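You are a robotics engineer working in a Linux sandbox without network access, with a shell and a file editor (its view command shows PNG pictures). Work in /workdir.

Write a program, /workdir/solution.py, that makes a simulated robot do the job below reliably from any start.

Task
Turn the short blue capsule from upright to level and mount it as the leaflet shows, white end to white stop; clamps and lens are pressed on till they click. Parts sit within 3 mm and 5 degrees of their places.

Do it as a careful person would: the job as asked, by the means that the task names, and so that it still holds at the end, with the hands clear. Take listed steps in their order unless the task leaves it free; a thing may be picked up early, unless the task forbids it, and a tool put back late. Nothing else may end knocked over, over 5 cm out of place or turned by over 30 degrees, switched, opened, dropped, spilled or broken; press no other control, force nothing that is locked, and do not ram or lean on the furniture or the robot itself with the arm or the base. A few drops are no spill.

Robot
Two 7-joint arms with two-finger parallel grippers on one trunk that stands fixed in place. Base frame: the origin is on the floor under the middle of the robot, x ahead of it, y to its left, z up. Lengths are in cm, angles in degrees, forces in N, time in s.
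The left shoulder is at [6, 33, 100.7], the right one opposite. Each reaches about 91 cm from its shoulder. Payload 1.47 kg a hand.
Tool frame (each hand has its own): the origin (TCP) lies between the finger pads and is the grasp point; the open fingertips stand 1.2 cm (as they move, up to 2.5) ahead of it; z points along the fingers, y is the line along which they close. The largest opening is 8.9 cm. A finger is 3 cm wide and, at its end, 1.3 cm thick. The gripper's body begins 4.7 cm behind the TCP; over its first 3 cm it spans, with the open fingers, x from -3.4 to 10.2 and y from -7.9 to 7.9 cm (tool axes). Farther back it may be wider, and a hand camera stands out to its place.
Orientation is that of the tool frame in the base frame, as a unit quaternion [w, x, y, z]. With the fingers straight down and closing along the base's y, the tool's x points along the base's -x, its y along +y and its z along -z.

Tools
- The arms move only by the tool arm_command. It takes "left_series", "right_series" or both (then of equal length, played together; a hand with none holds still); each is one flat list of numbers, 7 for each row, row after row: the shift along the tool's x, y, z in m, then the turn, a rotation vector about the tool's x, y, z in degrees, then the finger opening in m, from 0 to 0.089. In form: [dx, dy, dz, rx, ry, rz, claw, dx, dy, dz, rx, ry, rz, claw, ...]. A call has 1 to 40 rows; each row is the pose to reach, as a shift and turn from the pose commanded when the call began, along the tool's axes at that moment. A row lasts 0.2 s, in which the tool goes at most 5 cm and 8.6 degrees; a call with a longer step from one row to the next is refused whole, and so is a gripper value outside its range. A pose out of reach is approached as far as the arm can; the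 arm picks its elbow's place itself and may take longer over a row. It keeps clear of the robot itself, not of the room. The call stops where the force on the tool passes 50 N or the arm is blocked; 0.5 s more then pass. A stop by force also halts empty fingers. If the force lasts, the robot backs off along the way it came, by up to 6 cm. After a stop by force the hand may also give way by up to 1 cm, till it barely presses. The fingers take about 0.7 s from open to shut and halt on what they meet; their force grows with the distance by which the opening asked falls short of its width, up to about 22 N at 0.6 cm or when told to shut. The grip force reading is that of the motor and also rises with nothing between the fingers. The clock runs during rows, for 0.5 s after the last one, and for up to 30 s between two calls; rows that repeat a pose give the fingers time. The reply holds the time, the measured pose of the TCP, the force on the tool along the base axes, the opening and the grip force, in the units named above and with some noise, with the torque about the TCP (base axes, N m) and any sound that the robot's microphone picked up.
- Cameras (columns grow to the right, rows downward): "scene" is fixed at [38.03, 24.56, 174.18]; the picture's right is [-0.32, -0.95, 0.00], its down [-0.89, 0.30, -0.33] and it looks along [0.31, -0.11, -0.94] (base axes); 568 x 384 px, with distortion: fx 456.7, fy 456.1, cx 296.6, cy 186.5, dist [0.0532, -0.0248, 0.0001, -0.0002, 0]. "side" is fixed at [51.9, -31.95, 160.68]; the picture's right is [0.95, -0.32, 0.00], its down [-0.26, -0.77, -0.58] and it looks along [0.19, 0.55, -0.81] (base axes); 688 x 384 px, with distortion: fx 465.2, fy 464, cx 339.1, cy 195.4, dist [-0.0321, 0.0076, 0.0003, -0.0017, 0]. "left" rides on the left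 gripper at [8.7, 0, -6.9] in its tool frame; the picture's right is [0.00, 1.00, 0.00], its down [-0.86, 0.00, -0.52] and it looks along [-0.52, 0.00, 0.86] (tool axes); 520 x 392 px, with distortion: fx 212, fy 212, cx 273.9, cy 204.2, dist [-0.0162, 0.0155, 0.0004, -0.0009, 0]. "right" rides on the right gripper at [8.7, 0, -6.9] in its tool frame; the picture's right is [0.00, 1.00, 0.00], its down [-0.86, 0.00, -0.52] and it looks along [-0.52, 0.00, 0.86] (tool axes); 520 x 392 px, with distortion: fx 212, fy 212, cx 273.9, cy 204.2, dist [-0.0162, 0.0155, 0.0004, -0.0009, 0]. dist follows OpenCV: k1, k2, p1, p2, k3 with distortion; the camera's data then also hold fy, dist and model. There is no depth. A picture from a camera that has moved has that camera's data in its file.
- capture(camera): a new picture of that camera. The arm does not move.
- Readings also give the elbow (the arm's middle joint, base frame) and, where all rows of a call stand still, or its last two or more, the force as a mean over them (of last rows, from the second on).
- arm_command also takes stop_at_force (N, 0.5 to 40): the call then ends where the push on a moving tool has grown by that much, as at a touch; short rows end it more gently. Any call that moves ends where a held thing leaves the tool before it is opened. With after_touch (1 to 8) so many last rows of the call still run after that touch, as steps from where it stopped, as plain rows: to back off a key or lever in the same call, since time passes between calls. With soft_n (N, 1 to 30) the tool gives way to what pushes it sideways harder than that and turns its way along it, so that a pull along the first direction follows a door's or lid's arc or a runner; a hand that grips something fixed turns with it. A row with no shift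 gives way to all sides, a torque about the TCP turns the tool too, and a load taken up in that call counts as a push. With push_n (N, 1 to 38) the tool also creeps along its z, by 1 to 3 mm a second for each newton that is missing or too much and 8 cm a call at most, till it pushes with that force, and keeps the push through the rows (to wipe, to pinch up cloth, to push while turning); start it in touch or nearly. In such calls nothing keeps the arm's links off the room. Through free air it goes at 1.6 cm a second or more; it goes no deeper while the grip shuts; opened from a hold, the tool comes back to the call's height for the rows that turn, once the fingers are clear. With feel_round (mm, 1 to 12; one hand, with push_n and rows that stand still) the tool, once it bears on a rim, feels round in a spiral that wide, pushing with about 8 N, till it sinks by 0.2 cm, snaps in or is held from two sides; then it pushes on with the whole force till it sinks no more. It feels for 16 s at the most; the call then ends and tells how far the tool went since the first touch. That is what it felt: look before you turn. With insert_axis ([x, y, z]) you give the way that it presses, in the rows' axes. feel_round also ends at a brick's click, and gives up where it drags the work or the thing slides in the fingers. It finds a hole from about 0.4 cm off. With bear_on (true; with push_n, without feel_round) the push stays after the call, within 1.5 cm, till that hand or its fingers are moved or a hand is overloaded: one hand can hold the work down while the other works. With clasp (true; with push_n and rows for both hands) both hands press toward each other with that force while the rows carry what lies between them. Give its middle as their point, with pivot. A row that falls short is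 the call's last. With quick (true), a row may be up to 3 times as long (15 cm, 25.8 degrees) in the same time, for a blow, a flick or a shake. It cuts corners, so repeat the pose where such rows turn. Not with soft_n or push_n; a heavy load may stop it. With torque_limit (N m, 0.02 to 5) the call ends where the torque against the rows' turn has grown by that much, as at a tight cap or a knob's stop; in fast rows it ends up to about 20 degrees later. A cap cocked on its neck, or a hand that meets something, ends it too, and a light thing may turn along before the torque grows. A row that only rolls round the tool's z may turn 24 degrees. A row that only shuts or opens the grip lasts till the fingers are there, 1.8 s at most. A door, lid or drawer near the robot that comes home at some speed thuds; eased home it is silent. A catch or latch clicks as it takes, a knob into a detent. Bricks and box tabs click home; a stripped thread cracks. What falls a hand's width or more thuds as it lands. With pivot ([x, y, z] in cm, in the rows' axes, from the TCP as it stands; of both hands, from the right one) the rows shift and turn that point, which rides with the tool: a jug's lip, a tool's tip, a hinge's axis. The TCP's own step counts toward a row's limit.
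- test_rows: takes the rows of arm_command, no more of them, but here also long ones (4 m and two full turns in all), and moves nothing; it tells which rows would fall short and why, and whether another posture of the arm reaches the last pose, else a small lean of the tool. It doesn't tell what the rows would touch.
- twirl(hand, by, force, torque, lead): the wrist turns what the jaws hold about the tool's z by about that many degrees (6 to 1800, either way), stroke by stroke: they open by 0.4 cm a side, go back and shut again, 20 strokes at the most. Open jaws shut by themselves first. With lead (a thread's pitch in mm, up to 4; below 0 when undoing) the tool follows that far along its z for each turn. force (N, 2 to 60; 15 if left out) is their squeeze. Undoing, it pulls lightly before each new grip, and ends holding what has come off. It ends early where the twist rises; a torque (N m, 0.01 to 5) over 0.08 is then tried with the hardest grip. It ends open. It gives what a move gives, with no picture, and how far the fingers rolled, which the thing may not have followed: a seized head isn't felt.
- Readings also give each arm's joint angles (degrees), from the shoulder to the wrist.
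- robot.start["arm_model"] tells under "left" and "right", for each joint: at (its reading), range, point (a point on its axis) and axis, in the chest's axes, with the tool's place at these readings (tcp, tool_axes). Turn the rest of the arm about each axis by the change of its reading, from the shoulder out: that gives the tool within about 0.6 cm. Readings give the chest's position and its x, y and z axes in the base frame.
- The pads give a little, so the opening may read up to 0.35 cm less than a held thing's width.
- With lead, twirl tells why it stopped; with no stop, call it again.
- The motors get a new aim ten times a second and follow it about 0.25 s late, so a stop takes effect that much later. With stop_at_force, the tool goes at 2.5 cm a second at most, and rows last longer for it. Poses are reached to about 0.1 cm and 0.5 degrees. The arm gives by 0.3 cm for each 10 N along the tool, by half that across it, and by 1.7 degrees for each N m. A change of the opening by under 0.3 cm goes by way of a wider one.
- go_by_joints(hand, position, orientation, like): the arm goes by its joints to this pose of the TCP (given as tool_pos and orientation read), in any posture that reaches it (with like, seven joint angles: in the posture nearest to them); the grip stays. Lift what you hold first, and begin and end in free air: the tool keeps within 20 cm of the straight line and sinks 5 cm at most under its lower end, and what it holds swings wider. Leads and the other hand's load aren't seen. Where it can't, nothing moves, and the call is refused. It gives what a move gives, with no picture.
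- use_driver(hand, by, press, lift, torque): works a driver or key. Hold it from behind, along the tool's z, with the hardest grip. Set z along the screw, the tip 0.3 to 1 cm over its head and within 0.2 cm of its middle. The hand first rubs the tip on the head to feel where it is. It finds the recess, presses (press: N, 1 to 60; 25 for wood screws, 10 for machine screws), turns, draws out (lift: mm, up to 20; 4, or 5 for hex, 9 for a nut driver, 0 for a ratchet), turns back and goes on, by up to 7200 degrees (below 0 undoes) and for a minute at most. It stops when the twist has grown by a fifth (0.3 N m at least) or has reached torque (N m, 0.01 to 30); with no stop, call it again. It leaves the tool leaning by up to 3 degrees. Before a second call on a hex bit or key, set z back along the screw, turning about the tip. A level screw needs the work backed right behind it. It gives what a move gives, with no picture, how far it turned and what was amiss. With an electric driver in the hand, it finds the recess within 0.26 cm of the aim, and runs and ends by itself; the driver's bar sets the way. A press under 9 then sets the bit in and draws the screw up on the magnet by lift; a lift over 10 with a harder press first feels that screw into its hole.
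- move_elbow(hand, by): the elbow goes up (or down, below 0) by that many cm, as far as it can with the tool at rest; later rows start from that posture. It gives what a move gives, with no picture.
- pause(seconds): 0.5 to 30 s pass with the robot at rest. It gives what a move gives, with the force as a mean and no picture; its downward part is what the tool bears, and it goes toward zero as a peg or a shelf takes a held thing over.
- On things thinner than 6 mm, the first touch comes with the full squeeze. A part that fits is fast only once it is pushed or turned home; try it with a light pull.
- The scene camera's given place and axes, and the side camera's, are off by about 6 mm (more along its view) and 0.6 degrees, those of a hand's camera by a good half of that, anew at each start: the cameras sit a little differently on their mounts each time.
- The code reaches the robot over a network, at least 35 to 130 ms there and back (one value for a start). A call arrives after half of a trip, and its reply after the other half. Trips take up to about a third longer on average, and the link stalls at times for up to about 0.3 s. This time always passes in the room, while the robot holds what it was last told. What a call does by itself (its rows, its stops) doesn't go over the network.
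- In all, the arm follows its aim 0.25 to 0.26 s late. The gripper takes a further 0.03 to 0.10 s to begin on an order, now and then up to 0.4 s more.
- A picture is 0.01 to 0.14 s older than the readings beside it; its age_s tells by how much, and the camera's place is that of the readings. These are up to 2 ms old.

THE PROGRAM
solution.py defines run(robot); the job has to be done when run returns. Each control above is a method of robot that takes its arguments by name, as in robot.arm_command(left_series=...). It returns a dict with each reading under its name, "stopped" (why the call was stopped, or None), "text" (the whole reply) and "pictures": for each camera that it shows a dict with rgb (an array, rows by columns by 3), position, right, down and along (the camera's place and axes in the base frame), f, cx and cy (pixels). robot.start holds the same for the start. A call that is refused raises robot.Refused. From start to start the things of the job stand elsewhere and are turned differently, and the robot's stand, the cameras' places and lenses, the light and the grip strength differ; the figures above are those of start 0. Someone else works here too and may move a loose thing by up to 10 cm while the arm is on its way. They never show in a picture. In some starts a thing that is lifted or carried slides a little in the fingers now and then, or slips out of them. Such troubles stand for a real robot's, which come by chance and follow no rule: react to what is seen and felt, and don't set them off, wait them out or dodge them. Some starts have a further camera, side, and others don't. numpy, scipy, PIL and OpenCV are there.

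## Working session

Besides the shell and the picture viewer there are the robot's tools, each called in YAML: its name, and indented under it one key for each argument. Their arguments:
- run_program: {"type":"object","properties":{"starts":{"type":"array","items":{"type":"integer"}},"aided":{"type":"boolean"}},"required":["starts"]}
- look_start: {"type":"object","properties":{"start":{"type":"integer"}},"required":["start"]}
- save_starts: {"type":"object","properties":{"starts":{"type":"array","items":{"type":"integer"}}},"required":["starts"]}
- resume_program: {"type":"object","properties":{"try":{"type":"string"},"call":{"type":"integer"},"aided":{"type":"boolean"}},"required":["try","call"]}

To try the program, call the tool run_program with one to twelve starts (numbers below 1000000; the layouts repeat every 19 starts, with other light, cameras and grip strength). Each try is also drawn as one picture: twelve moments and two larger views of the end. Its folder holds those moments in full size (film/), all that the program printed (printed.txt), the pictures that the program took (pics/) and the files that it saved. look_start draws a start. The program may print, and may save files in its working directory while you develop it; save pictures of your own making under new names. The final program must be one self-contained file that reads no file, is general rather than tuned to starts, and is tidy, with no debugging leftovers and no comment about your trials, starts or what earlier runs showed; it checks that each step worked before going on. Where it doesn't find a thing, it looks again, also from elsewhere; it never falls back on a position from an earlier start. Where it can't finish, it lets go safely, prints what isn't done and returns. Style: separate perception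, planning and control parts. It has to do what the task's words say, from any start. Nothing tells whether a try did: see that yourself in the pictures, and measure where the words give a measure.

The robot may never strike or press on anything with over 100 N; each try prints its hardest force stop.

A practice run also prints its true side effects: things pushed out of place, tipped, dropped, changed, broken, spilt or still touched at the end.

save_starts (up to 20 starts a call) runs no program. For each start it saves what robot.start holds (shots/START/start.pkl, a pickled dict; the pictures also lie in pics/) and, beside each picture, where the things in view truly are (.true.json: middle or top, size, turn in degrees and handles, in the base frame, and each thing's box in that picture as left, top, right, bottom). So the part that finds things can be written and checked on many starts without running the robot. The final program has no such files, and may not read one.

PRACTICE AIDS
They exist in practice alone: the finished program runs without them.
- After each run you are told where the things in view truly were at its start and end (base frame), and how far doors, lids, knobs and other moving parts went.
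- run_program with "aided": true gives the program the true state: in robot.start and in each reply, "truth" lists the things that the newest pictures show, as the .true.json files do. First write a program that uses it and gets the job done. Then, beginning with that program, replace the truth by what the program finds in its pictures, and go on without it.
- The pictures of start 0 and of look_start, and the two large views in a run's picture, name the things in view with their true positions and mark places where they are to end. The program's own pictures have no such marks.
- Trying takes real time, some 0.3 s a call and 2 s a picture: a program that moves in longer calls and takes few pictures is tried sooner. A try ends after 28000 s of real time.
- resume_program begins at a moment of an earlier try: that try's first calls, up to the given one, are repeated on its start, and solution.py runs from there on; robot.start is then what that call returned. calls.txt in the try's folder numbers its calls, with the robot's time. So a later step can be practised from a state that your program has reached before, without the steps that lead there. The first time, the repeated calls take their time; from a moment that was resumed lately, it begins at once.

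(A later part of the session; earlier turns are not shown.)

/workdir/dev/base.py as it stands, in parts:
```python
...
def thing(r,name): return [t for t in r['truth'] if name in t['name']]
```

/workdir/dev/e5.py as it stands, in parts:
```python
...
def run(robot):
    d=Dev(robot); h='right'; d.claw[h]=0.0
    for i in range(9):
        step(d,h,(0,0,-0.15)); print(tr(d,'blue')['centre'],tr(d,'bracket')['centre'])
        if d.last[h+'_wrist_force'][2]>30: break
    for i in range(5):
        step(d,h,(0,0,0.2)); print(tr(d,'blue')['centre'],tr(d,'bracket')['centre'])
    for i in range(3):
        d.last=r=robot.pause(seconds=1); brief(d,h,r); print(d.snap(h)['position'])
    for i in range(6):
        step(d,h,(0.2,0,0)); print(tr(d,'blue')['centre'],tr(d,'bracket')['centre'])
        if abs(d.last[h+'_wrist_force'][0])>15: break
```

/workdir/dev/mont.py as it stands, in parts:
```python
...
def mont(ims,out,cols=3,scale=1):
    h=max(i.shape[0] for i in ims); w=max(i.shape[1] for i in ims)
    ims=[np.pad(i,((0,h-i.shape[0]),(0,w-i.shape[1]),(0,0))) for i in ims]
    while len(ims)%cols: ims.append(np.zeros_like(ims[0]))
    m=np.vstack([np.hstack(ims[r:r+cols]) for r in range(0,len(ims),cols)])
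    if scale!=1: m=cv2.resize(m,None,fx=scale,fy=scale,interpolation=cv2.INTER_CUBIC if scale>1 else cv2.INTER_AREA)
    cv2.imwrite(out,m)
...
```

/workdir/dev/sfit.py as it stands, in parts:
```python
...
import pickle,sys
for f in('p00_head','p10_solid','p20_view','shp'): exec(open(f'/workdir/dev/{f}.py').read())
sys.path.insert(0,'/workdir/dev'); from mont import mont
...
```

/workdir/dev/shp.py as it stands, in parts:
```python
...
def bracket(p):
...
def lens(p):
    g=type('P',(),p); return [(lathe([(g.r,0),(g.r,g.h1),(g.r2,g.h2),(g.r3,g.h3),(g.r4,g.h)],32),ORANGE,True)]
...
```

View /workdir/m1.png

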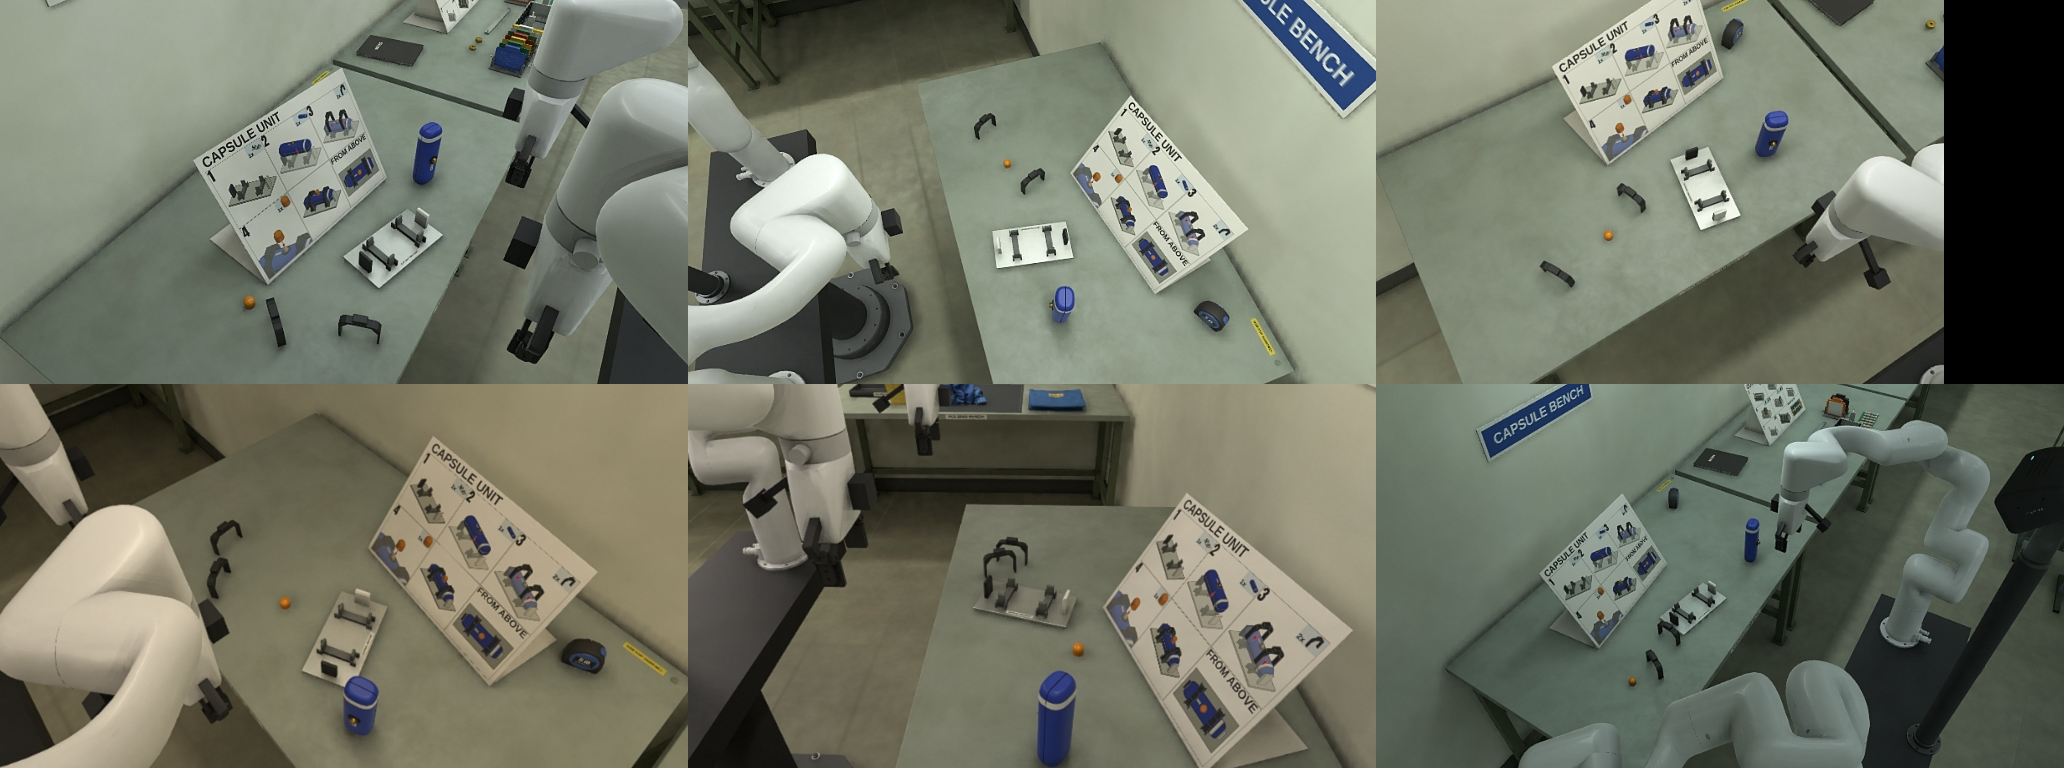

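```bash
cd /workdir/dev; mkdir -p old; cp p00_head.py p10_solid.py p20_view.py old/; sed -i "s#f'/workdir/dev/{f}.py'#f'/workdir/dev/'+('' if f=='shp' else 'old/')+f'{f}.py'#" sfit.py
cat > p00_head.py <<'E'
"""Lay the capsule in its bracket, press both clamps on, then the lens.

Lengths are in cm, angles in degrees, forces in N. A pose is a 4 x 4 matrix.
The parts of this file: geometry, models, perception, planning, control, the job.
"""
import functools
import heapq
import itertools
from dataclasses import dataclass, field

import cv2
import numpy as np
from scipy import ndimage
from scipy.spatial import ConvexHull
from scipy.spatial.transform import Rotation

HANDS = ("right", "left")
BENCH = 74.0                                # height of the bench top
WORK_AREA = ((46.0, 96.0), (-62.0, 62.0))   # where loose parts are looked for
WIDE_OPEN = 8.9


class Trouble(Exception):
    """A step did not work out; the job may try it again."""


# ======================================================================
# Geometry
# ======================================================================

def pose(position=(0, 0, 0), axes=None):
    result = np.eye(4)
    result[:3, 3] = position
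    if axes is not None:
        result[:3, :3] = axes
    return result


def shift(x=0.0, y=0.0, z=0.0):
    return pose((x, y, z))


def rotations(axis, radians):
    """Rotation matrices about the named axis, for an array of angles."""
    k = "xyz".index(axis)
    i, j = (k + 1) % 3, (k + 2) % 3
    result = np.zeros(np.shape(radians) + (3, 3))
    result[..., k, k] = 1
    result[..., i, i] = result[..., j, j] = np.cos(radians)
    result[..., j, i] = np.sin(radians)
    result[..., i, j] = -result[..., j, i]
    return result


def turn(axis, degrees):
    return pose(axes=rotations(axis, np.radians(degrees)))


def inverse(p):
    return pose(-p[:3, :3].T @ p[:3, 3], p[:3, :3].T)


def apply(p, points):
    return np.asarray(points) @ p[:3, :3].T + p[:3, 3]


def from_twist(twist):
    """The pose of six numbers: a shift, then a rotation vector in degrees."""
    return pose(twist[:3], Rotation.from_rotvec(twist[3:], degrees=True).as_matrix())


def to_twist(p):
    return np.r_[p[:3, 3], Rotation.from_matrix(p[:3, :3]).as_rotvec(degrees=True)]


def gap(a, b):
    """Distance and angle between two poses."""
    twist = to_twist(inverse(a) @ b)
    return np.linalg.norm(twist[:3]), np.linalg.norm(twist[3:])


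def near(a, b, distance, angle):
    return all(np.less(gap(a, b), (distance, angle)))


def unit(vectors):
    return vectors / np.maximum(np.linalg.norm(vectors, axis=-1, keepdims=True), 1e-9)


def ramp(values, low, high):
    return np.clip((values - low) / (high - low), 0, 1)


def grid(*axes):
    return np.array(list(itertools.product(*axes)), float)


def prism(axis, span, profile):
    """The corners of a profile drawn out over span along the axis with that index."""
    return np.array([np.insert(np.array(p, float), axis, end) for end in span for p in profile])


def lathe(profile, sides=24):
    """The corners of a body turned about z; the profile lists (radius, z)."""
    angles = np.arange(sides) * 2 * np.pi / sides
    return np.array([(r * np.cos(a), r * np.sin(a), z) for r, z in profile for a in angles])


E
cat > p10_solid.py <<'E'
# ======================================================================
# Models: solids and shapes
# ======================================================================

PLAIN, DARK, BLUE, ORANGE, PAPER = LOOKS = range(5)


class Solid:
    """A convex body of one colour."""

    def __init__(self, corners, look=PLAIN, smooth=False):
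        self.corners, self.look, self.smooth = np.asarray(corners, float), look, smooth
        self.hull = ConvexHull(self.corners)
        planes = np.unique(self.hull.equations.round(4), axis=0)
        self.normals, self.offsets = planes[:, :3], -planes[:, 3]
        self.centre = (self.corners.min(0) + self.corners.max(0)) / 2
        self.half_size = self.corners.max(0) - self.centre
        self.radius = np.linalg.norm(self.corners - self.centre, axis=1).max()

    def moved(self, p):
        return Solid(apply(p, self.corners), self.look, self.smooth)

    def edges(self):
        """For each edge: its ends, the normals of its faces, whether it is sharp, the look."""
        normals = self.hull.equations[:, :3]
        for face, others in enumerate(self.hull.neighbors):
            for k, other in enumerate(others):
                bend = normals[face] @ normals[other]
                if other > face and bend < 0.99995:
                    a, b = self.corners[np.delete(self.hull.simplices[face], k)]
                    sharp = bend < 0.8 and not self.smooth
                    yield a, b, normals[face], normals[other], sharp, self.look

    def surface(self, spacing):
        """Points spread evenly over the surface, with their normals."""
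        faces = self.corners[self.hull.simplices]
        areas = np.linalg.norm(np.cross(*(faces[:, 1:] - faces[:, :1]).swapaxes(0, 1)), axis=1) / 2
        count = max(40, int(areas.sum() / spacing ** 2))
        picks = np.searchsorted(np.cumsum(areas), (np.arange(count) + 0.5) / count * areas.sum())
        mix = np.random.default_rng(0).dirichlet((1, 1, 1), count)
        return np.einsum("nk,nkj->nj", mix, faces[picks]), self.hull.equations[picks, :3]

    def hides(self, points, eye, margin):
        """Which points lie behind this solid, grown by margin, as seen from eye."""
        rays = eye - points
        along = np.clip(((self.centre - points) * rays).sum(1) / (rays ** 2).sum(1), 0, 1)
        miss = np.linalg.norm(points + along[:, None] * rays - self.centre, axis=1)
        close = np.flatnonzero(miss < self.radius + margin)
        rate = rays[close] @ self.normals.T
        rate[np.abs(rate) < 1e-9] = 1e-9
        reach = (self.offsets + margin - points[close] @ self.normals.T) / rate
        enter = np.where(rate < 0, reach, 0.0).max(1, initial=0.0)
        leave = np.where(rate > 0, reach, 1.0).min(1, initial=1.0)
        hidden = np.zeros(len(points), bool)
        hidden[close] = leave > enter
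        return hidden


class Shape:
    """A thing made of solids, with points sampled along its edges and over its faces.

    The anchor is a point well inside its main colour; grain is the size of its details.
    """

    def __init__(self, solids, look=DARK, anchor=(0, 0, 0), grain=0.6):
        self.solids, self.look, self.anchor, self.grain = solids, look, np.array(anchor), grain
        self.corners = np.concatenate([solid.corners for solid in solids])
        edges = [edge for solid in solids for edge in solid.edges()]
        counts = [max(1, int(np.linalg.norm(b - a) / grain * 3)) for a, b, *_ in edges]
        part = np.concatenate([(np.arange(n) + 0.5) / n for n in counts])[:, None]
        a, b, self.n1, self.n2, self.sharp, self.edge_looks = (
            np.repeat(np.array(column), counts, axis=0) for column in zip(*edges))
        self.points, self.tangents = a + part * (b - a), unit(b - a)
        faces = [solid.surface(grain) for solid in solids]
        self.skin, self.skin_normals = (np.concatenate(column) for column in zip(*faces))
        self.skin_looks = np.repeat([s.look for s in solids], [len(f[0]) for f in faces])
        self.probes = functools.lru_cache(maxsize=None)(self.probes_from)

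    def hides(self, points, eye, margin):
        return np.any([solid.hides(points, eye, margin) for solid in self.solids], axis=0)

    def behind(self, points, eye, margin=0.0):
        """Which lines of sight through these points meet the shape, before or after them."""
        return self.hides(eye + (points - eye) * 4, eye, margin)

    def edges_from(self, eye):
        """Indices of the edge points that show from eye, and which of them are outline."""
        rays = unit(eye - self.points)
        facing1, facing2 = (self.n1 * rays).sum(1), (self.n2 * rays).sum(1)
        outline = facing1 * facing2 < 0
        shown = np.flatnonzero(outline | self.sharp & (np.minimum(facing1, facing2) > 0.15))
        shown = shown[~self.hides(self.points[shown], eye, -0.02)]
        return shown, outline[shown]

    def outward(self, indices, eye):
        """Directions across both these edges and the line of sight, away from their solids."""
        across = unit(np.cross(self.tangents[indices], eye - self.points[indices]))
        side = (across * (self.n1[indices] + self.n2[indices])).sum(1, keepdims=True)
        return np.where(side < 0, -across, across)

    def probes_from(self, eye):
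        """Groups of (look, points) to test a picture at; look None is the surroundings."""
        eye = np.array(eye)
        shown = (self.skin_normals * unit(eye - self.skin)).sum(1) > 0.25
        shown[shown] = ~self.hides(self.skin[shown], eye, -0.02)
        groups = [(look, self.skin[shown & (self.skin_looks == look)]) for look in LOOKS]
        edges, outline = self.edges_from(eye)
        around = self.points[edges[outline]] + self.outward(edges[outline], eye) * self.grain
        groups.append((None, around[~self.behind(around, eye, self.grain * 0.6)]))
        return [(look, points[::len(points) // 100 + 1]) for look, points in groups
                if len(points) > 3]


def mirrored(corners, look, xs=(1,), ys=(1,)):
    return [Solid(corners * (x, y, 1), look) for x in xs for y in ys]


E
cat > p15_parts.py <<'E'
# ======================================================================
# Models: the things of the job and the hand
# ======================================================================

BOTH = (1, -1)
DOWN = turn("y", 180)       # fingers straight down, closing along y
CAMERA = pose((8.72, 0, -6.88)) @ turn("y", -31.16) @ turn("z", 90)     # in the tool frame


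def bracket_solids():
    """Origin under the middle of the plate; x points to the white stop."""
    top = 0.8
    stop = prism(1, (-1.6, 1.6), [(8.6, top), (9.4, top), (9.4, 5.2), (8.88, 5.2), (8.6, 4.77)])
    cheek = prism(0, (3.8, 5.4), [(2.84, top), (3.44, top), (3.44, 4.08), (3.22, 4.4),
                                  (3.06, 4.4), (2.84, 4.08)])
    lug = prism(1, (3.0, 4.2), [(0.85, top), (1.23, top), (1.23, 2.45), (1.1, 2.45), (0.85, 2.15)])
    solids = [Solid(grid((-10.44, 10.44), (-5.45, 5.45), (top - 0.03, top))),
              Solid(stop), Solid(stop * (-1, 1, 1), DARK)]
    solids += mirrored(grid((3.8, 5.4), (-2.84, 2.84), (top, 1.85)), DARK, BOTH)
    solids += mirrored(cheek, DARK, BOTH, BOTH)
    for side in BOTH:
        solids += mirrored(lug * (side, 1, 1) + (4.6, 0, 0), DARK, BOTH, BOTH)
    return solids


def capsule_solids():
    """Origin in the middle of the body; x points to the white end, z along the stud."""
    angles = np.arange(32) * np.pi / 16
    circle = np.c_[np.cos(angles), np.sin(angles)]
    section = np.sign(circle) * np.abs(circle) ** 0.74 * (2.78, 2.18)

    def piece(rings, look):
        return Solid([(x, *(p * scale)) for x, scale in rings for p in section], look, smooth=True)

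    cap = [(6.4 + 2.1 * np.sin(a), 0.67 + 0.33 * np.cos(a)) for a in np.linspace(0, np.pi / 2, 5)]
    return [piece([(-x, scale) for x, scale in cap] + [(5.65, 1)], BLUE),
            piece([(5.65, 1), (6.45, 1)], PLAIN), piece([(6.45, 1)] + cap[1:], BLUE),
            Solid(lathe([(1.2, 2.0), (1.2, 2.35)]), DARK, smooth=True),
            Solid(lathe([(0.55, 2.35), (0.55, 2.87), (0.35, 3.0)], 16), ORANGE, smooth=True)]


def clamp_solids():
    """Origin between the feet; y runs from leg to leg, z up to the grip block."""
    thick = (-0.8, 0.8)
    shoulder = prism(0, thick, [(3.52, 3.7), (3.92, 3.7), (3.92, 4.87), (3.43, 5.7),
                                (2.62, 5.98), (2.1, 5.98), (2.1, 5.46)])
    return (mirrored(grid((-0.78, 0.78), (-1.39, 1.39), (5.98, 7.08)), DARK)
            + mirrored(grid(thick, (-2.1, 2.1), (5.46, 5.98)), DARK)
            + mirrored(grid(thick, (3.52, 3.92), (0, 3.7)), DARK, ys=BOTH)
            + mirrored(shoulder, DARK, ys=BOTH))


def lens_solids():
    """Origin in the middle of the open end; z points to the dome."""
    profile = [(1.1, 0), (1.1, 1.42), (1.0, 1.8), (0.7, 2.08), (0.35, 2.2)]
    return [Solid(lathe(profile, 32), ORANGE, smooth=True)]


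def leaflet_solids():
    """Origin under the middle of the front edge; the sheet leans back towards y."""
    return [Solid(prism(0, (-21, 21), [(0, 0.2), (0.2, 0), (15.2, 26.3), (15, 26.5)]), PAPER)]


def fingertip(opening):
    """How far the fingertips stand ahead of the TCP; they swing on links 5.5 cm long."""
    return np.sqrt(5.5 ** 2 - (opening / 2 - 0.9) ** 2) - 3.0


@functools.lru_cache(maxsize=None)
def finger_shape(opening):
    """The two fingers in the tool frame, as the hand's camera sees them."""
    y, z = opening / 2, fingertip(opening) + 0.07
    pad = prism(1, (y, y + 0.2), [(side * x, z - back) for side in BOTH
                                  for x, back in ((1.46, 3.9), (1.46, 0.25), (1.3, 0.09))])
    plate = grid((-1.42, 1.42), (y + 0.2, y + 0.84), (z - 3.9, z))
    rib = grid((-0.77, 0.77), (y + 0.84, y + 1.42), (z - 4.6, z - 1.08))
    return Shape([s for corners in (pad, plate, rib) for s in mirrored(corners, DARK, ys=BOTH)])


@functools.lru_cache(maxsize=None)
def hand_shape(opening):
    """All of the hand that can hide things from its camera."""
    y, z = opening / 2, fingertip(opening)
    links = prism(0, (-1.9, 1.9), [(y, z - 3.4), (y + 1.6, z - 3.0), (y + 3.8, z - 6.4),
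                                   (y + 3.8, -8), (max(y - 1.2, 0.1), -8)])
    return Shape(finger_shape(opening).solids + mirrored(links, DARK, ys=BOTH)
                 + [Solid(grid((-3.6, 3.6), (-6, 6), (-9, -4.7)))], grain=5)


def hand_balls(opening):
    """The hand as balls (x, y, z, radius) in the tool frame: the fingers, and all the rest."""
    y, z = opening / 2, fingertip(opening)
    fingers = grid((-1.2, -0.4, 0.4, 1.2), (y + 0.3, y + 0.6), z - 0.3 - 0.8 * np.arange(5), [0.4])
    ribs = grid((-0.4, 0.4), [y + 1.0], z - 1.5 - 0.9 * np.arange(3), [0.55])
    links = [(0, y + 1.3, z - 5.2, 1.9), (0, y + 2.0, z - 7.2, 2.1), (0, 2.6, -8.7, 4.1),
             (0, 2.6, -12, 4.3), (-4, 1, -10, 2.8)]
    camera = [(9.2, 0, -7.8, 2.8), (6, 0, -10, 2)]
    wrist = [(0, 0, -z, 5.3) for z in (16, 20, 24, 27)]
    fingers = np.r_[fingers, ribs]
    return (np.r_[fingers, fingers * (1, -1, 1, 1)],
            np.r_[links, np.multiply(links, (1, -1, 1, 1)), camera, wrist])


@dataclass(eq=False)
class Grasp:
    tool: np.ndarray    # the tool's pose in the frame of the part
    width: float        # of the part between the pads
    opening: float      # on the way in and out
    cost: float


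@dataclass(eq=False)
class Kind:
    """What is known about one kind of thing."""
    name: str
    shape: Shape
    stands: list                                    # how it rests on the bench as laid out
    yaws: range                                     # the turns about the vertical to look for
    falls: list = field(default_factory=list)       # how else it can come to rest
    symmetries: list = field(default_factory=lambda: [np.eye(4)])
    grasps: list = field(default_factory=list)
    hover: float = 0.0                              # it is free of its seat from this height on
    clicks: bool = False


def capsule_grasps():
    for lean, x, flip in itertools.product(range(-40, 61, 10), (0, 0.8, -0.8), (180, 0)):
        camera_low = lean if flip else -lean
        if camera_low <= 10:
            tool = shift(x) @ turn("y", lean) @ DOWN @ turn("z", flip) @ shift(z=-0.5)
            yield Grasp(tool, 5.6, WIDE_OPEN, (lean / 40) ** 2 + abs(x) / 2 + max(camera_low, 0) / 20)


def clamp_grasps():
    for lean in (0, 10, -10, 20):
        height = 6.1 + 0.8 * np.tan(np.radians(abs(lean)))
        tool = shift(z=height) @ turn("y", -lean) @ DOWN @ shift(z=-fingertip(2.8))
        yield Grasp(tool, 2.8, 5.2, (lean / 20) ** 2)
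    for lean in (0, 15, -15, 30, 45):
        tool = shift(z=4.2) @ turn("y", -lean) @ DOWN @ shift(z=1.3 - fingertip(7.8))
        yield Grasp(tool, 7.8, WIDE_OPEN, 2.5 + (lean / 40) ** 2)


def lens_grasps():
    for lean in (0, 10, -10, 20, 30, 40):
        aside = lean / 45
        height = 0.45 + (1.5 - abs(aside)) * np.sin(np.radians(abs(lean)))
        tool = shift(z=height) @ turn("y", -lean) @ DOWN @ shift(aside, 0, -fingertip(2.2))
        yield Grasp(tool, 2.2, 4.6, (lean / 25) ** 2)


def spins(step):
    return [turn("z", angle) for angle in range(0, 360, step)]


UPRIGHT = shift(z=8.5) @ turn("y", -90)
LEAFLET = Kind("leaflet", Shape(leaflet_solids(), PAPER, grain=1.5), [np.eye(4)],
               range(-132, -46, 3))
BRACKET = Kind("bracket", Shape(bracket_solids(), DARK, (4.6, 0, 1.8)), [np.eye(4)],
               range(0, 360, 6))
CAPSULE = Kind("capsule", Shape(capsule_solids(), BLUE, (-4, 0, 0)),
               [UPRIGHT, UPRIGHT @ turn("z", 180)], range(0, 360, 12), [shift(z=2.2)],
               grasps=list(capsule_grasps()), hover=4.0)
CLAMP = Kind("clamp", Shape(clamp_solids(), DARK, (0, 0, 6.4), 0.5), [np.eye(4)],
             range(0, 180, 9), [], spins(180), list(clamp_grasps()), 4.3, True)
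LENS = Kind("lens", Shape(lens_solids(), ORANGE, (0, 0, 1.1), 0.5), [np.eye(4)],
            range(1), [], spins(20), list(lens_grasps()), 1.4, True)

# The seats, in the frame of the bracket.
CAPSULE_SEAT = shift(z=4.08)
CLAMP_SEATS = (shift(4.6, 0, 0.85), shift(-4.6, 0, 0.85))
LENS_SEAT = shift(z=6.42)


@dataclass(eq=False)
class Thing:
    kind: Kind
    pose: np.ndarray = None     # in the base frame; None while its place is unknown
    doubt: float = 0.0          # by how much that place may be off
    seat: np.ndarray = None     # where it sits on the bracket, once it does


E
cat > p20_view.py <<'E'
# ======================================================================
# Perception: one picture
# ======================================================================

class View:
    """One picture with its camera model; pose is that of the camera in the base frame."""

    def __init__(self, picture):
        axes = np.array([picture["right"], picture["down"], picture["along"]], float).T
        self.pose = pose(picture["position"], Rotation.from_matrix(axes).as_matrix())
        self.focal = np.array([picture["f"], picture.get("fy", picture["f"])])
        self.centre = np.array([picture["cx"], picture["cy"]])
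        self.lens = np.array(picture.get("dist", [0] * 5), float)
        self.rgb = np.asarray(picture["rgb"])[..., :3].astype(np.float32)
        self.size = np.array(self.rgb.shape[1::-1])
        self.arms = np.zeros((0, 4))    # balls that cover the robot
        self.own = []                   # (shape, pose) of the camera's own hand

    @property
    def eye(self):
        return self.pose[:3, 3]

    def project(self, points):
        """Pixels of points given in the camera's frame."""
        x, y = (points[..., k] / np.maximum(points[..., 2], 0.01) for k in (0, 1))
        k1, k2, p1, p2, k3 = self.lens
        r2 = np.minimum(x * x + y * y, 3.0)
        radial = 1 + r2 * (k1 + r2 * (k2 + r2 * k3))
        u = x * radial + 2 * p1 * x * y + p2 * (r2 + 2 * x * x)
        v = y * radial + 2 * p2 * x * y + p1 * (r2 + 2 * y * y)
        return np.stack([u, v], -1) * self.focal + self.centre

    def pixels(self, points):
        return self.project(apply(inverse(self.pose), points))

    def inside(self, pixels, border=3):
        return ((pixels > border) & (pixels < self.size - 1 - border)).all(-1)

    def at(self, image, pixels):
        """The image's values at these pixels; its border stands for all beyond it."""
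        spots = np.clip(pixels + 0.5, 0, self.size - 1).astype(np.int32)
        return image[spots[..., 1], spots[..., 0]]

    def uncovered(self, things=()):
        """A mask of the pixels that show neither the robot nor the given (shape, pose) pairs."""
        mask = np.zeros(self.rgb.shape[:2], np.uint8)
        mask[1:-1, 1:-1] = 1
        centres = apply(inverse(self.pose), self.arms[:, :3])
        for centre, radius in zip(centres, self.arms[:, 3]):
            if centre[2] > 2 * radius:
                spot = np.clip(self.project(centre), -5e3, 5e3).astype(int).tolist()
                cv2.circle(mask, spot, int(radius * self.focal[0] / centre[2]), 0, -1)
        for shape, p in [*self.own, *things]:
            for solid in shape.solids:
                corners = apply(inverse(self.pose) @ p, solid.corners)
                corners = corners[corners[:, 2] > 0.5]
                if len(corners) > 2 and (solid.look != PLAIN or len(shape.solids) < 12):
                    outline = cv2.convexHull(self.project(corners).astype(np.int32))
                    cv2.fillConvexPoly(mask, outline, 0)
                    cv2.polylines(mask, [outline], True, 0, 5)
        return mask.astype(np.float32)

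    @functools.cached_property
    def bench_colour(self):
        spots = self.pixels(grid(np.arange(53, 84, 1.5), np.arange(-45, 46, 1.5), [BENCH]))
        spots = spots[self.at(self.uncovered(), spots) > 0]
        samples = self.at(self.rgb, spots) if len(spots) > 20 else self.rgb.reshape(-1, 3)
        return np.median(samples, axis=0) + 1

    @functools.cached_property
    def colours(self):
        """For each look, how much each pixel has it, from 0 to 1."""
        red, green, blue = np.moveaxis(self.rgb / self.bench_colour, 2, 0)
        level = (red + green + blue) / 3
        bluish = ramp((blue - np.maximum(red, green)) / (blue + 0.15), 0.12, 0.28)
        orange = ramp((red - blue) / (red + 0.15), 0.33, 0.5) * ramp(red / (green + 0.01), 1.1, 1.25)
        size = int(6 * self.focal[0] / max(self.eye[2] - BENCH, 15)) | 1
        ground = cv2.morphologyEx(cv2.blur(level, (3, 3)), cv2.MORPH_CLOSE, np.ones((size, size)))
        dark = ramp(level / (np.clip(ground, 0.55, 1.25)), 0.75, 0.55) * (1 - bluish) * (1 - orange)
        return {PLAIN: 1 - np.maximum.reduce([dark, bluish, orange]), DARK: dark, BLUE: bluish,
                ORANGE: orange, PAPER: ramp(level, 0.8, 1.5)}

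    @functools.cached_property
    def channels(self):
        """For each look, a picture that is low inside things of that look.

        Lenses blur in linear light, so edges are located there.
        """
        red, green, blue = np.moveaxis((self.rgb / self.bench_colour) ** 2.2 * 0.6, 2, 0)
        grey = (red + green + blue) / 3
        return {PLAIN: grey, DARK: grey, BLUE: (red + green) / 2 - blue, ORANGE: blue - red,
                PAPER: -grey}

    def find_edges(self, pixels, normals, looks, reach):
        """Search along each outward normal; gives the offset of the edge and its contrast."""
        steps = np.arange(-reach - 1.5, reach + 1.51, 0.5)
        tangents = normals[:, ::-1] * [1, -1]
        spots = (pixels[:, None, None] + steps[None, :, None, None] * normals[:, None, None]
                 + np.array([-1.0, 0, 1])[None, None, :, None] * tangents[:, None, None])
        spots = np.moveaxis(spots, -1, 0)[::-1]

        def sample(look, rows):
            image = self.channels[look]
            return ndimage.map_coordinates(image, spots[:, rows], order=1, mode="nearest").mean(2)

        level = sample(PLAIN, slice(None))
        profiles = level.copy()
        for look in (BLUE, ORANGE, PAPER):
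            profiles[looks == look] = sample(look, looks == look)
        slope = ndimage.gaussian_filter1d(profiles, 1.3, axis=1, order=1, mode="nearest") * 2
        slope = np.where((looks == PLAIN)[:, None], np.abs(slope), slope)
        contrast = slope / (ndimage.gaussian_filter1d(level, 2, axis=1, mode="nearest") + 0.04)
        peaks = np.zeros(slope.shape, bool)
        peaks[:, 2:-2] = (slope[:, 2:-2] > slope[:, 1:-3]) & (slope[:, 2:-2] >= slope[:, 3:-1])
        merit = np.sqrt(np.clip(contrast - 0.025, 0, 0.6)) * np.exp(-(steps / reach) ** 2) * peaks
        best = np.clip(merit.argmax(1), 1, len(steps) - 2)
        rows = np.arange(len(pixels))
        before, at, after = (slope[rows, best + k] for k in (-1, 0, 1))
        fine = np.clip((after - before) / np.maximum(2 * (2 * at - before - after), 1e-9), -1, 1)
        return steps[best] + fine * 0.5, np.where(merit.max(1) > 0, contrast[rows, best], 0.0)


def likeness(view, shape, p, offsets, mask):
    """How well the picture's colours match the shape at pose p, moved by each offset.

    1 is a perfect match and 0 none at all.
    """
    x, y, z = apply(inverse(p), view.eye - offsets.mean(0))
    azimuth, elevation = np.round(np.arctan2((y, z), (x, np.hypot(x, y))) / 0.2) * 0.2
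    distance = 1.5 ** np.round(np.log(np.linalg.norm((x, y, z))) / np.log(1.5))
    direction = rotations("z", azimuth) @ rotations("y", -elevation)[:, 0]
    moves = (offsets @ view.pose[:3, :3])[:, None].astype(np.float32)
    total, share = np.zeros(len(offsets)), np.zeros(len(offsets))
    for look, points in shape.probes(tuple(direction * distance)):
        spots = view.project(apply(inverse(view.pose) @ p, points).astype(np.float32) + moves)
        seen = view.at(mask, spots)
        values = view.at(view.colours[shape.look if look is None else look], spots)
        count = seen.sum(1)
        mean = (values * seen).sum(1) / np.maximum(count, 1e-6)
        if look == shape.look:
            total, share = total + mean, count / len(points)
        elif look is None:
            total -= np.where(count > 0.2 * len(points), mean, 0.5)
        else:
            total += 0.2 * (mean - (1 if look == PLAIN else 0.3)) * count / len(points)
    return total * ramp(share, 0.15, 0.6)


def search(view, shape, rests, yaws, area, mask, step=0.6):
    """The best (likeness, pose) of a shape that rests on the bench with its anchor in the area."""
    best = (0.0, None)
    for rest in rests:
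        anchor = apply(rest, shape.anchor)
        spots = np.stack(np.meshgrid(*(np.arange(*span, step) for span in area),
                                     BENCH + anchor[2]), -1).reshape(-1, 3)
        pixels = view.pixels(spots)
        if shape.look != PAPER:
            spots = spots[view.at(cv2.blur(view.colours[shape.look], (3, 3)) * mask, pixels) > 0.4]
        cell = max(0.2 * (view.eye[2] - BENCH), 4.0)
        cells, index = np.unique(np.floor(spots[:, :2] / cell), axis=0, return_inverse=True)
        for k, yaw in itertools.product(range(len(cells)), yaws):
            offsets, p = spots[index.ravel() == k], turn("z", yaw) @ shift(*-anchor) @ rest
            scores = likeness(view, shape, p, offsets, mask)
            if scores.max() > best[0]:
                best = (scores.max(), pose(offsets[scores.argmax()]) @ p)
    return best


def polish(view, shape, p, mask):
    """Shift and turn a pose on the bench, in small steps, to where its likeness is best."""
    best = (0.0, p)
    steps = np.array([-2, -1, 0, 1, 2])
    for step, angle in ((0.4, 3.0), (0.2, 1.5)):
        centre, offsets = pose(best[1][:3, 3]), grid(steps * step, steps * step, [0])
        for start in [centre @ turn("z", k * angle) @ inverse(centre) @ best[1] for k in steps]:
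            scores = likeness(view, shape, start, offsets, mask)
            if scores.max() > best[0]:
                best = (scores.max(), pose(offsets[scores.argmax()]) @ start)
    return best


def fit_edges(view, shape, start, frame, spread, reach, blockers=(), outline_only=False):
    """Move a shape from start till its edges lie on those of the picture.

    It moves along and about the axes of frame, by about as much as the six spreads allow.
    Reach is how many pixels its edges may be off at first. Gives the pose, and the share
    of its edges that the picture bears out.
    """
    to_camera, local = inverse(view.pose) @ frame, inverse(frame) @ start
    twist, stiffness = np.zeros(6), 1 / np.square(spread)
    reaches = [r for r in (16, 12, 9, 7, 5, 4, 3) if r <= reach] + [2.5, 2, 1.5, 1.5]
    for k, reach in enumerate(reaches):
        placed = to_camera @ from_twist(twist) @ local
        eye = inverse(placed)[:3, 3]
        if k % 2 == 0:
            shown, outline = shape.edges_from(eye)
            points = shape.points[shown]
            outward = shape.outward(shown, eye)
            free = outline & ~shape.behind(points + 0.12 * outward, eye)
            keep = view.inside(view.project(apply(placed, points))) & (free | (not outline_only))
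            for other, p in blockers:
                theirs = apply(inverse(p) @ view.pose @ placed, points)
                keep &= ~other.hides(theirs, apply(inverse(p), view.eye), 0.12)
            looks = shape.edge_looks[shown]
            looks = np.where(outline & (free | (looks != DARK)), looks, PLAIN)[keep]
            points, outward, tangents = points[keep], outward[keep], shape.tangents[shown[keep]]
            main = (outline & (shape.edge_looks[shown] != PLAIN))[keep]
            if len(points) < 12:
                return start, 0.0
        pixels = view.project(apply(placed, points))
        normals = unit(view.project(apply(placed, points + 0.01 * tangents)) - pixels)
        normals = normals[:, ::-1] * [1, -1]
        away = view.project(apply(placed, points + 0.01 * outward)) - pixels
        normals *= np.where((normals * away).sum(1, keepdims=True) < 0, -1, 1)
        offsets, contrast = view.find_edges(pixels, normals, looks, reach)
        weights = ramp(contrast, 0, 0.15) / (1 + (4 * offsets / reach) ** 2) / reach ** 2
        slopes = np.array([
            ((view.project(apply(to_camera @ from_twist(twist + nudge) @ local, points)) - pixels)
             * normals).sum(1) * 1e3 for nudge in np.eye(6) * 1e-3])
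        twist += np.linalg.solve((slopes * weights) @ slopes.T + np.diag(stiffness),
                                 slopes @ (weights * offsets) - stiffness * twist)
    borne_out = (np.abs(offsets) < 1.0) & (contrast > 0.05)
    return frame @ from_twist(twist) @ local, borne_out[main].sum() / max(main.sum(), 12)


E
cat > p40_arm.py <<'E'
# ======================================================================
# Planning: the arm
# ======================================================================

class Arm:
    """The kinematics of one arm, from the shoulder out: z, y, z, y, z, y, z joints."""

    UPPER = np.array([5.25, 0, 29.3])
    FORE = np.array([-7.75, 0, 34.25])
    WRIST = np.array([-7.6, 0, 24.68])
    FLANGE = np.diag([-1.0, -1, 1])

    def __init__(self, hand, start):
        model = start.get("arm_model", {}).get(hand)
        self.side = 1 if hand == "left" else -1
        self.signs = np.array([-self.side, 1] * 3 + [-self.side])
        self.shoulder = np.array([6.0, 33.0 * self.side, 100.7])
        self.limits = np.array([(-175, 175), (-116, 118), (-175, 175), (-3, 181), (-175, 175),
                                (-95, 178), (-175, 175)], float)
        if model:
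            self.shoulder = np.add(start["chest position"], model["point"][1])
            self.limits = np.array(model["range"], float)

    def frames(self, joints):
        """Elbow, wrist, forearm axes, tool position and tool axes, for rows of joint angles."""
        q = np.radians(np.asarray(joints, float) * self.signs)
        r = [rotations(axis, q[..., k]) for k, axis in enumerate("zyzyzyz")]
        upper = r[0] @ r[1] @ r[2]
        fore = upper @ r[3]
        hand = fore @ r[4] @ r[5]
        elbow = self.shoulder + upper @ self.UPPER
        wrist = elbow + fore @ self.FORE
        return elbow, wrist, fore, wrist + hand @ self.WRIST, hand @ r[6] @ self.FLANGE

    def tool(self, joints):
        return pose(*self.frames(joints)[3:])

    def balls(self, joints):
        """Balls (x, y, z, radius) round the upper arm and the forearm, for rows of angles."""
        elbow, wrist, fore = self.frames(joints)[:3]
        bend = elbow + fore @ (self.FORE * (1, 0, 0))
        centres = ([self.shoulder + (elbow - self.shoulder) * k for k in (0.3, 0.65, 1)]
                   + [bend + (wrist - bend) * k for k in np.linspace(0, 1, 6)])
        centres = np.stack(centres, -2)
        radii = np.broadcast_to([7.5, 7.5, 8, 7, 6.5, 6.5, 6.5, 6.5, 6], centres.shape[:-1])
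        return np.concatenate([centres, radii[..., None]], -1)

    def postures(self, tool):
        """Joint angles that put the tool at this pose, for steps of the last joint's angle."""
        q7 = np.radians(np.arange(-174, 175, 2.0))
        hand = tool[:3, :3] @ self.FLANGE @ rotations("z", -q7)
        span = tool[:3, 3] - hand @ self.WRIST - self.shoulder
        a, b = np.linalg.norm(self.UPPER), np.linalg.norm(self.FORE)
        bend = ((span ** 2).sum(1) - a * a - b * b) / (2 * a * b)
        q7, hand, span, bend = (v[np.abs(bend) < 1] for v in (q7, hand, span, bend))
        q4 = np.arctan2(*self.UPPER[::2]) - np.arctan2(*self.FORE[::2]) + np.arccos(bend)
        in_fore = rotations("y", -q4) @ self.UPPER + self.FORE
        in_hand = np.einsum("nji,nj->ni", hand, span)
        slope = in_fore[:, 2] / np.hypot(in_hand[:, 0], in_hand[:, 2])
        q7, hand, q4, in_fore, in_hand, slope = (
            v[np.abs(slope) < 1] for v in (q7, hand, q4, in_fore, in_hand, slope))
        found = []
        for branch in BOTH:
            q6 = branch * np.arccos(slope) - np.arctan2(in_hand[:, 0], in_hand[:, 2])
            turned = np.einsum("nij,nj->ni", rotations("y", q6), in_hand)
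            q5 = np.arctan2(in_fore[:, 1], in_fore[:, 0]) - np.arctan2(turned[:, 1], turned[:, 0])
            upper = hand @ rotations("y", -q6) @ rotations("z", -q5) @ rotations("y", -q4)
            for s in BOTH:
                q1 = np.arctan2(s * upper[:, 1, 2], s * upper[:, 0, 2])
                q2 = s * np.arccos(np.clip(upper[:, 2, 2], -1, 1))
                q3 = np.arctan2(s * upper[:, 2, 1], -s * upper[:, 2, 0])
                found.append(np.stack([q1, q2, q3, q4, q5, q6, q7], 1))
        joints = (np.degrees(np.concatenate(found)) * self.signs + 180) % 360 - 180
        return joints[self.slack(joints).min(1) > 4]

    def slack(self, joints):
        return np.minimum(joints - self.limits[:, 0], self.limits[:, 1] - joints)

    def strain(self, joints):
        """How awkward postures are: near a limit, stretched out or twisted."""
        return ((ramp(self.slack(joints), 25, 0) ** 2).sum(-1) * 2
                + ramp(joints[..., 3], 65, 30) ** 2 * 5
                + (joints[..., 2] / 70) ** 2 + (joints[..., 4] / 130) ** 2)


E
cat > lib.py <<'E'
import glob,pickle,json,sys,time
for f in sorted(glob.glob('/workdir/dev/p[0-9][0-9]_*.py')): exec(compile(open(f).read(),f,'exec'))
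sys.path.insert(0,'/workdir/dev'); from mont import mont
np.set_printoptions(precision=2,suppress=True,linewidth=170)
def truth_of(s):
    th={}
    for f in glob.glob(f'/workdir/shots/{s}/pics/*.true.json'):
        for t in json.load(open(f))['things']: th[(t['name'],tuple(t['centre']))]=t
    return list(th.values())
def true_pose(t):
    c=t['centre']; n=t['name']
    if 'blue' in n:
        if t['tilt']>45: return shift(c[0],c[1],74)@turn('z',t['yaw'])@shift(-0.4)@turn('z',180)@UPRIGHT
        return shift(*c)@turn('z',t['yaw'])@shift(z=-0.4)
    h={'bracket':2.6,'clamp':3.55,'lens':1.1,'leaflet':13.3}[n.split()[-1]]
    X=shift(c[0],c[1],c[2]-h)@turn('z',t['yaw'])
    return X@shift(0,-9.65) if n=='leaflet' else X
def overlay(v,items,sc=1,gam=0.7):
    im=(255*np.clip(v.rgb[...,::-1]/230,0,1)**gam).astype('uint8')
    im=cv2.resize(im,None,fx=sc,fy=sc,interpolation=cv2.INTER_CUBIC)
    for sh,p in items:
        if p is None: continue
        i,o=sh.edges_from(apply(inverse(p),v.eye)); u=v.pixels(apply(p,sh.points[i])); u=u[v.inside(u)]
        for a in (u+0.5)*sc-0.5: cv2.circle(im,(int(a[0]*16),int(a[1]*16)),6,(0,0,255),-1,cv2.LINE_AA,4)
    return im
E
cat > t.py <<'E'
exec(open('lib.py').read())
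print(CAMERA)
ims=[]
for s in range(int(sys.argv[1]),int(sys.argv[2])):
    d=pickle.load(open(f'../shots/{s}/start.pkl','rb')); T=truth_of(s)
    for c in('scene','side'):
        v=View(d['pictures'][c]); B=[]
        for h in HANDS:
            a=Arm(h,d); q=d[h+'_joint angles']; hb=np.concatenate(hand_balls(8.9)); B+=[a.balls(q),np.c_[apply(a.tool(q),hb[:,:3]),hb[:,3]]]
        v.arms=np.concatenate(B)+[0,0,0,1.2]; found=[]; out=[]
        for kind,area,step in((LEAFLET,((70,112),(-45,45)),1.5),(CAPSULE,WORK_AREA,1.),(BRACKET,WORK_AREA,.6),(CLAMP,WORK_AREA,.6),(CLAMP,WORK_AREA,.6),(LENS,WORK_AREA,.6)):
            t0=time.time(); m=v.uncovered(found)
            sc,p=search(v,kind.shape,kind.stands,kind.yaws,area,m,step)
            if p is None: out.append(f'{kind.name} none'); continue
            sc,p=polish(v,kind.shape,p,m); found.append((kind.shape,p))
            e=[min((gap(p@sy,true_pose(t)) for sy in kind.symmetries),key=lambda g:g[1]) for t in T if kind.name==t['name'].split()[-1]]
            e=min(e) if e else (0,0)
            out.append(f'{kind.name[:4]} {sc:.2f} {e[0]:4.1f} {e[1]:3.0f} ({time.time()-t0:.1f}s)')
        print(s,c[:2],' | '.join(out)); im=overlay(v,found); im[v.uncovered()==0]//=2; ims.append(im)
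mont(ims,sys.argv[3],3)
E
python3 t.py 0 3 ../m1.png & python3 t.py 9 12 ../m2.png; wait
```

```text
[[ 0.   -0.86 -0.52  8.72]
 [ 1.    0.    0.    0.  ]
 [ 0.   -0.52  0.86 -6.88]
 [ 0.    0.    0.    1.  ]]
9 sc leaf 0.51  0.0   0 (1.7s) | caps 0.89  1.9 164 (0.5s) | brac 0.81  1.9   0 (3.9s) | clam 1.00  1.6   1 (0.7s) | clam 0.95  1.6   5 (0.4s) | lens 0.97  1.8   3 (0.0s)
9 si leaf 0.44  0.0   0 (2.0s) | caps 0.96  0.9   6 (0.4s) | brac 0.86  0.7   0 (4.1s) | clam 0.97  0.8   6 (0.8s) | clam 0.98  0.7   1 (0.3s) | lens 0.89  0.9   1 (0.0s)
10 sc leaf 0.56  0.0   0 (1.4s) | caps 0.90  0.6 180 (0.4s) | brac 0.84  0.4   0 (1.1s) | clam 0.99  0.4   0 (0.2s) | clam 0.94  0.3   0 (0.1s) | lens 0.89  0.4   8 (0.0s)
10 si leaf 0.45  0.0   0 (1.9s) | caps 0.89  0.2   6 (2.0s) | brac 0.71  0.8   1 (3.7s) | clam 0.91  0.7   2 (0.9s) | clam 0.91  0.3   3 (0.6s) | lens 0.84  0.3   0 (0.0s)
11 sc leaf 0.60  0.0   0 (1.8s) | caps 0.94  1.4 180 (0.3s) | brac 0.75  1.7   0 (2.0s) | clam 0.96  1.7   0 (0.4s) | clam 0.97  2.0   2 (0.3s) | lens 0.88  1.6   2 (0.0s)
11 si leaf 0.46  0.0   0 (1.8s) | caps 0.91  2.2 180 (1.0s) | brac 0.75  1.1   0 (3.8s) | clam 0.83  1.0   2 (1.2s) | clam 0.60  2.1  76 (0.9s) | lens 0.85  0.4   4 (0.0s)
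[[ 0.   -0.86 -0.52  8.72]
 [ 1.    0.    0.    0.  ]
 [ 0.   -0.52  0.86 -6.88]
 [ 0.    0.    0.    1.  ]]
0 sc leaf 0.48  0.0   0 (1.8s) | caps 0.93  1.2 180 (1.1s) | brac 0.75  1.3   1 (5.0s) | clam 0.99  1.1   0 (1.0s) | clam 0.96  0.8   1 (0.5s) | lens 0.92  1.2   6 (0.0s)
0 si leaf 0.49  0.0   0 (1.9s) | caps 1.00  0.5   1 (0.2s) | brac 0.82  0.5   1 (2.0s) | clam 0.97  0.6   4 (0.5s) | clam 0.96  0.6   4 (0.2s) | lens 0.48  0.6   6 (0.0s)
1 sc leaf 0.50  0.0   0 (1.5s) | caps 0.94  1.0 180 (0.2s) | brac 0.67  0.5   2 (1.3s) | clam 0.96  1.1   2 (0.3s) | clam 0.94  0.9   0 (0.2s) | lens 0.87  0.9   3 (0.0s)
1 si leaf 0.38  0.0   0 (1.6s) | caps 0.89  1.5 173 (1.2s) | brac 0.83  1.2   0 (1.9s) | clam 0.93  1.1   0 (0.5s) | clam 0.91  0.9   2 (0.3s) | lens 0.89  1.2   9 (0.0s)
2 sc leaf 0.35  0.0   0 (1.6s) | caps 0.43  4.0 180 (0.5s) | brac 0.60  1.9   2 (1.8s) | clam 0.97  1.1   1 (0.3s) | clam 0.98  1.0   3 (0.3s) | lens 0.86  1.4   4 (0.0s)
2 si leaf 0.40  0.0   0 (2.7s) | caps 0.26 21.1  94 (2.0s) | brac 0.75  1.2   0 (6.3s) | clam 0.94  0.7   1 (1.3s) | clam 0.93  0.8   0 (0.8s) | lens 1.00  0.9   2 (0.0s)
```

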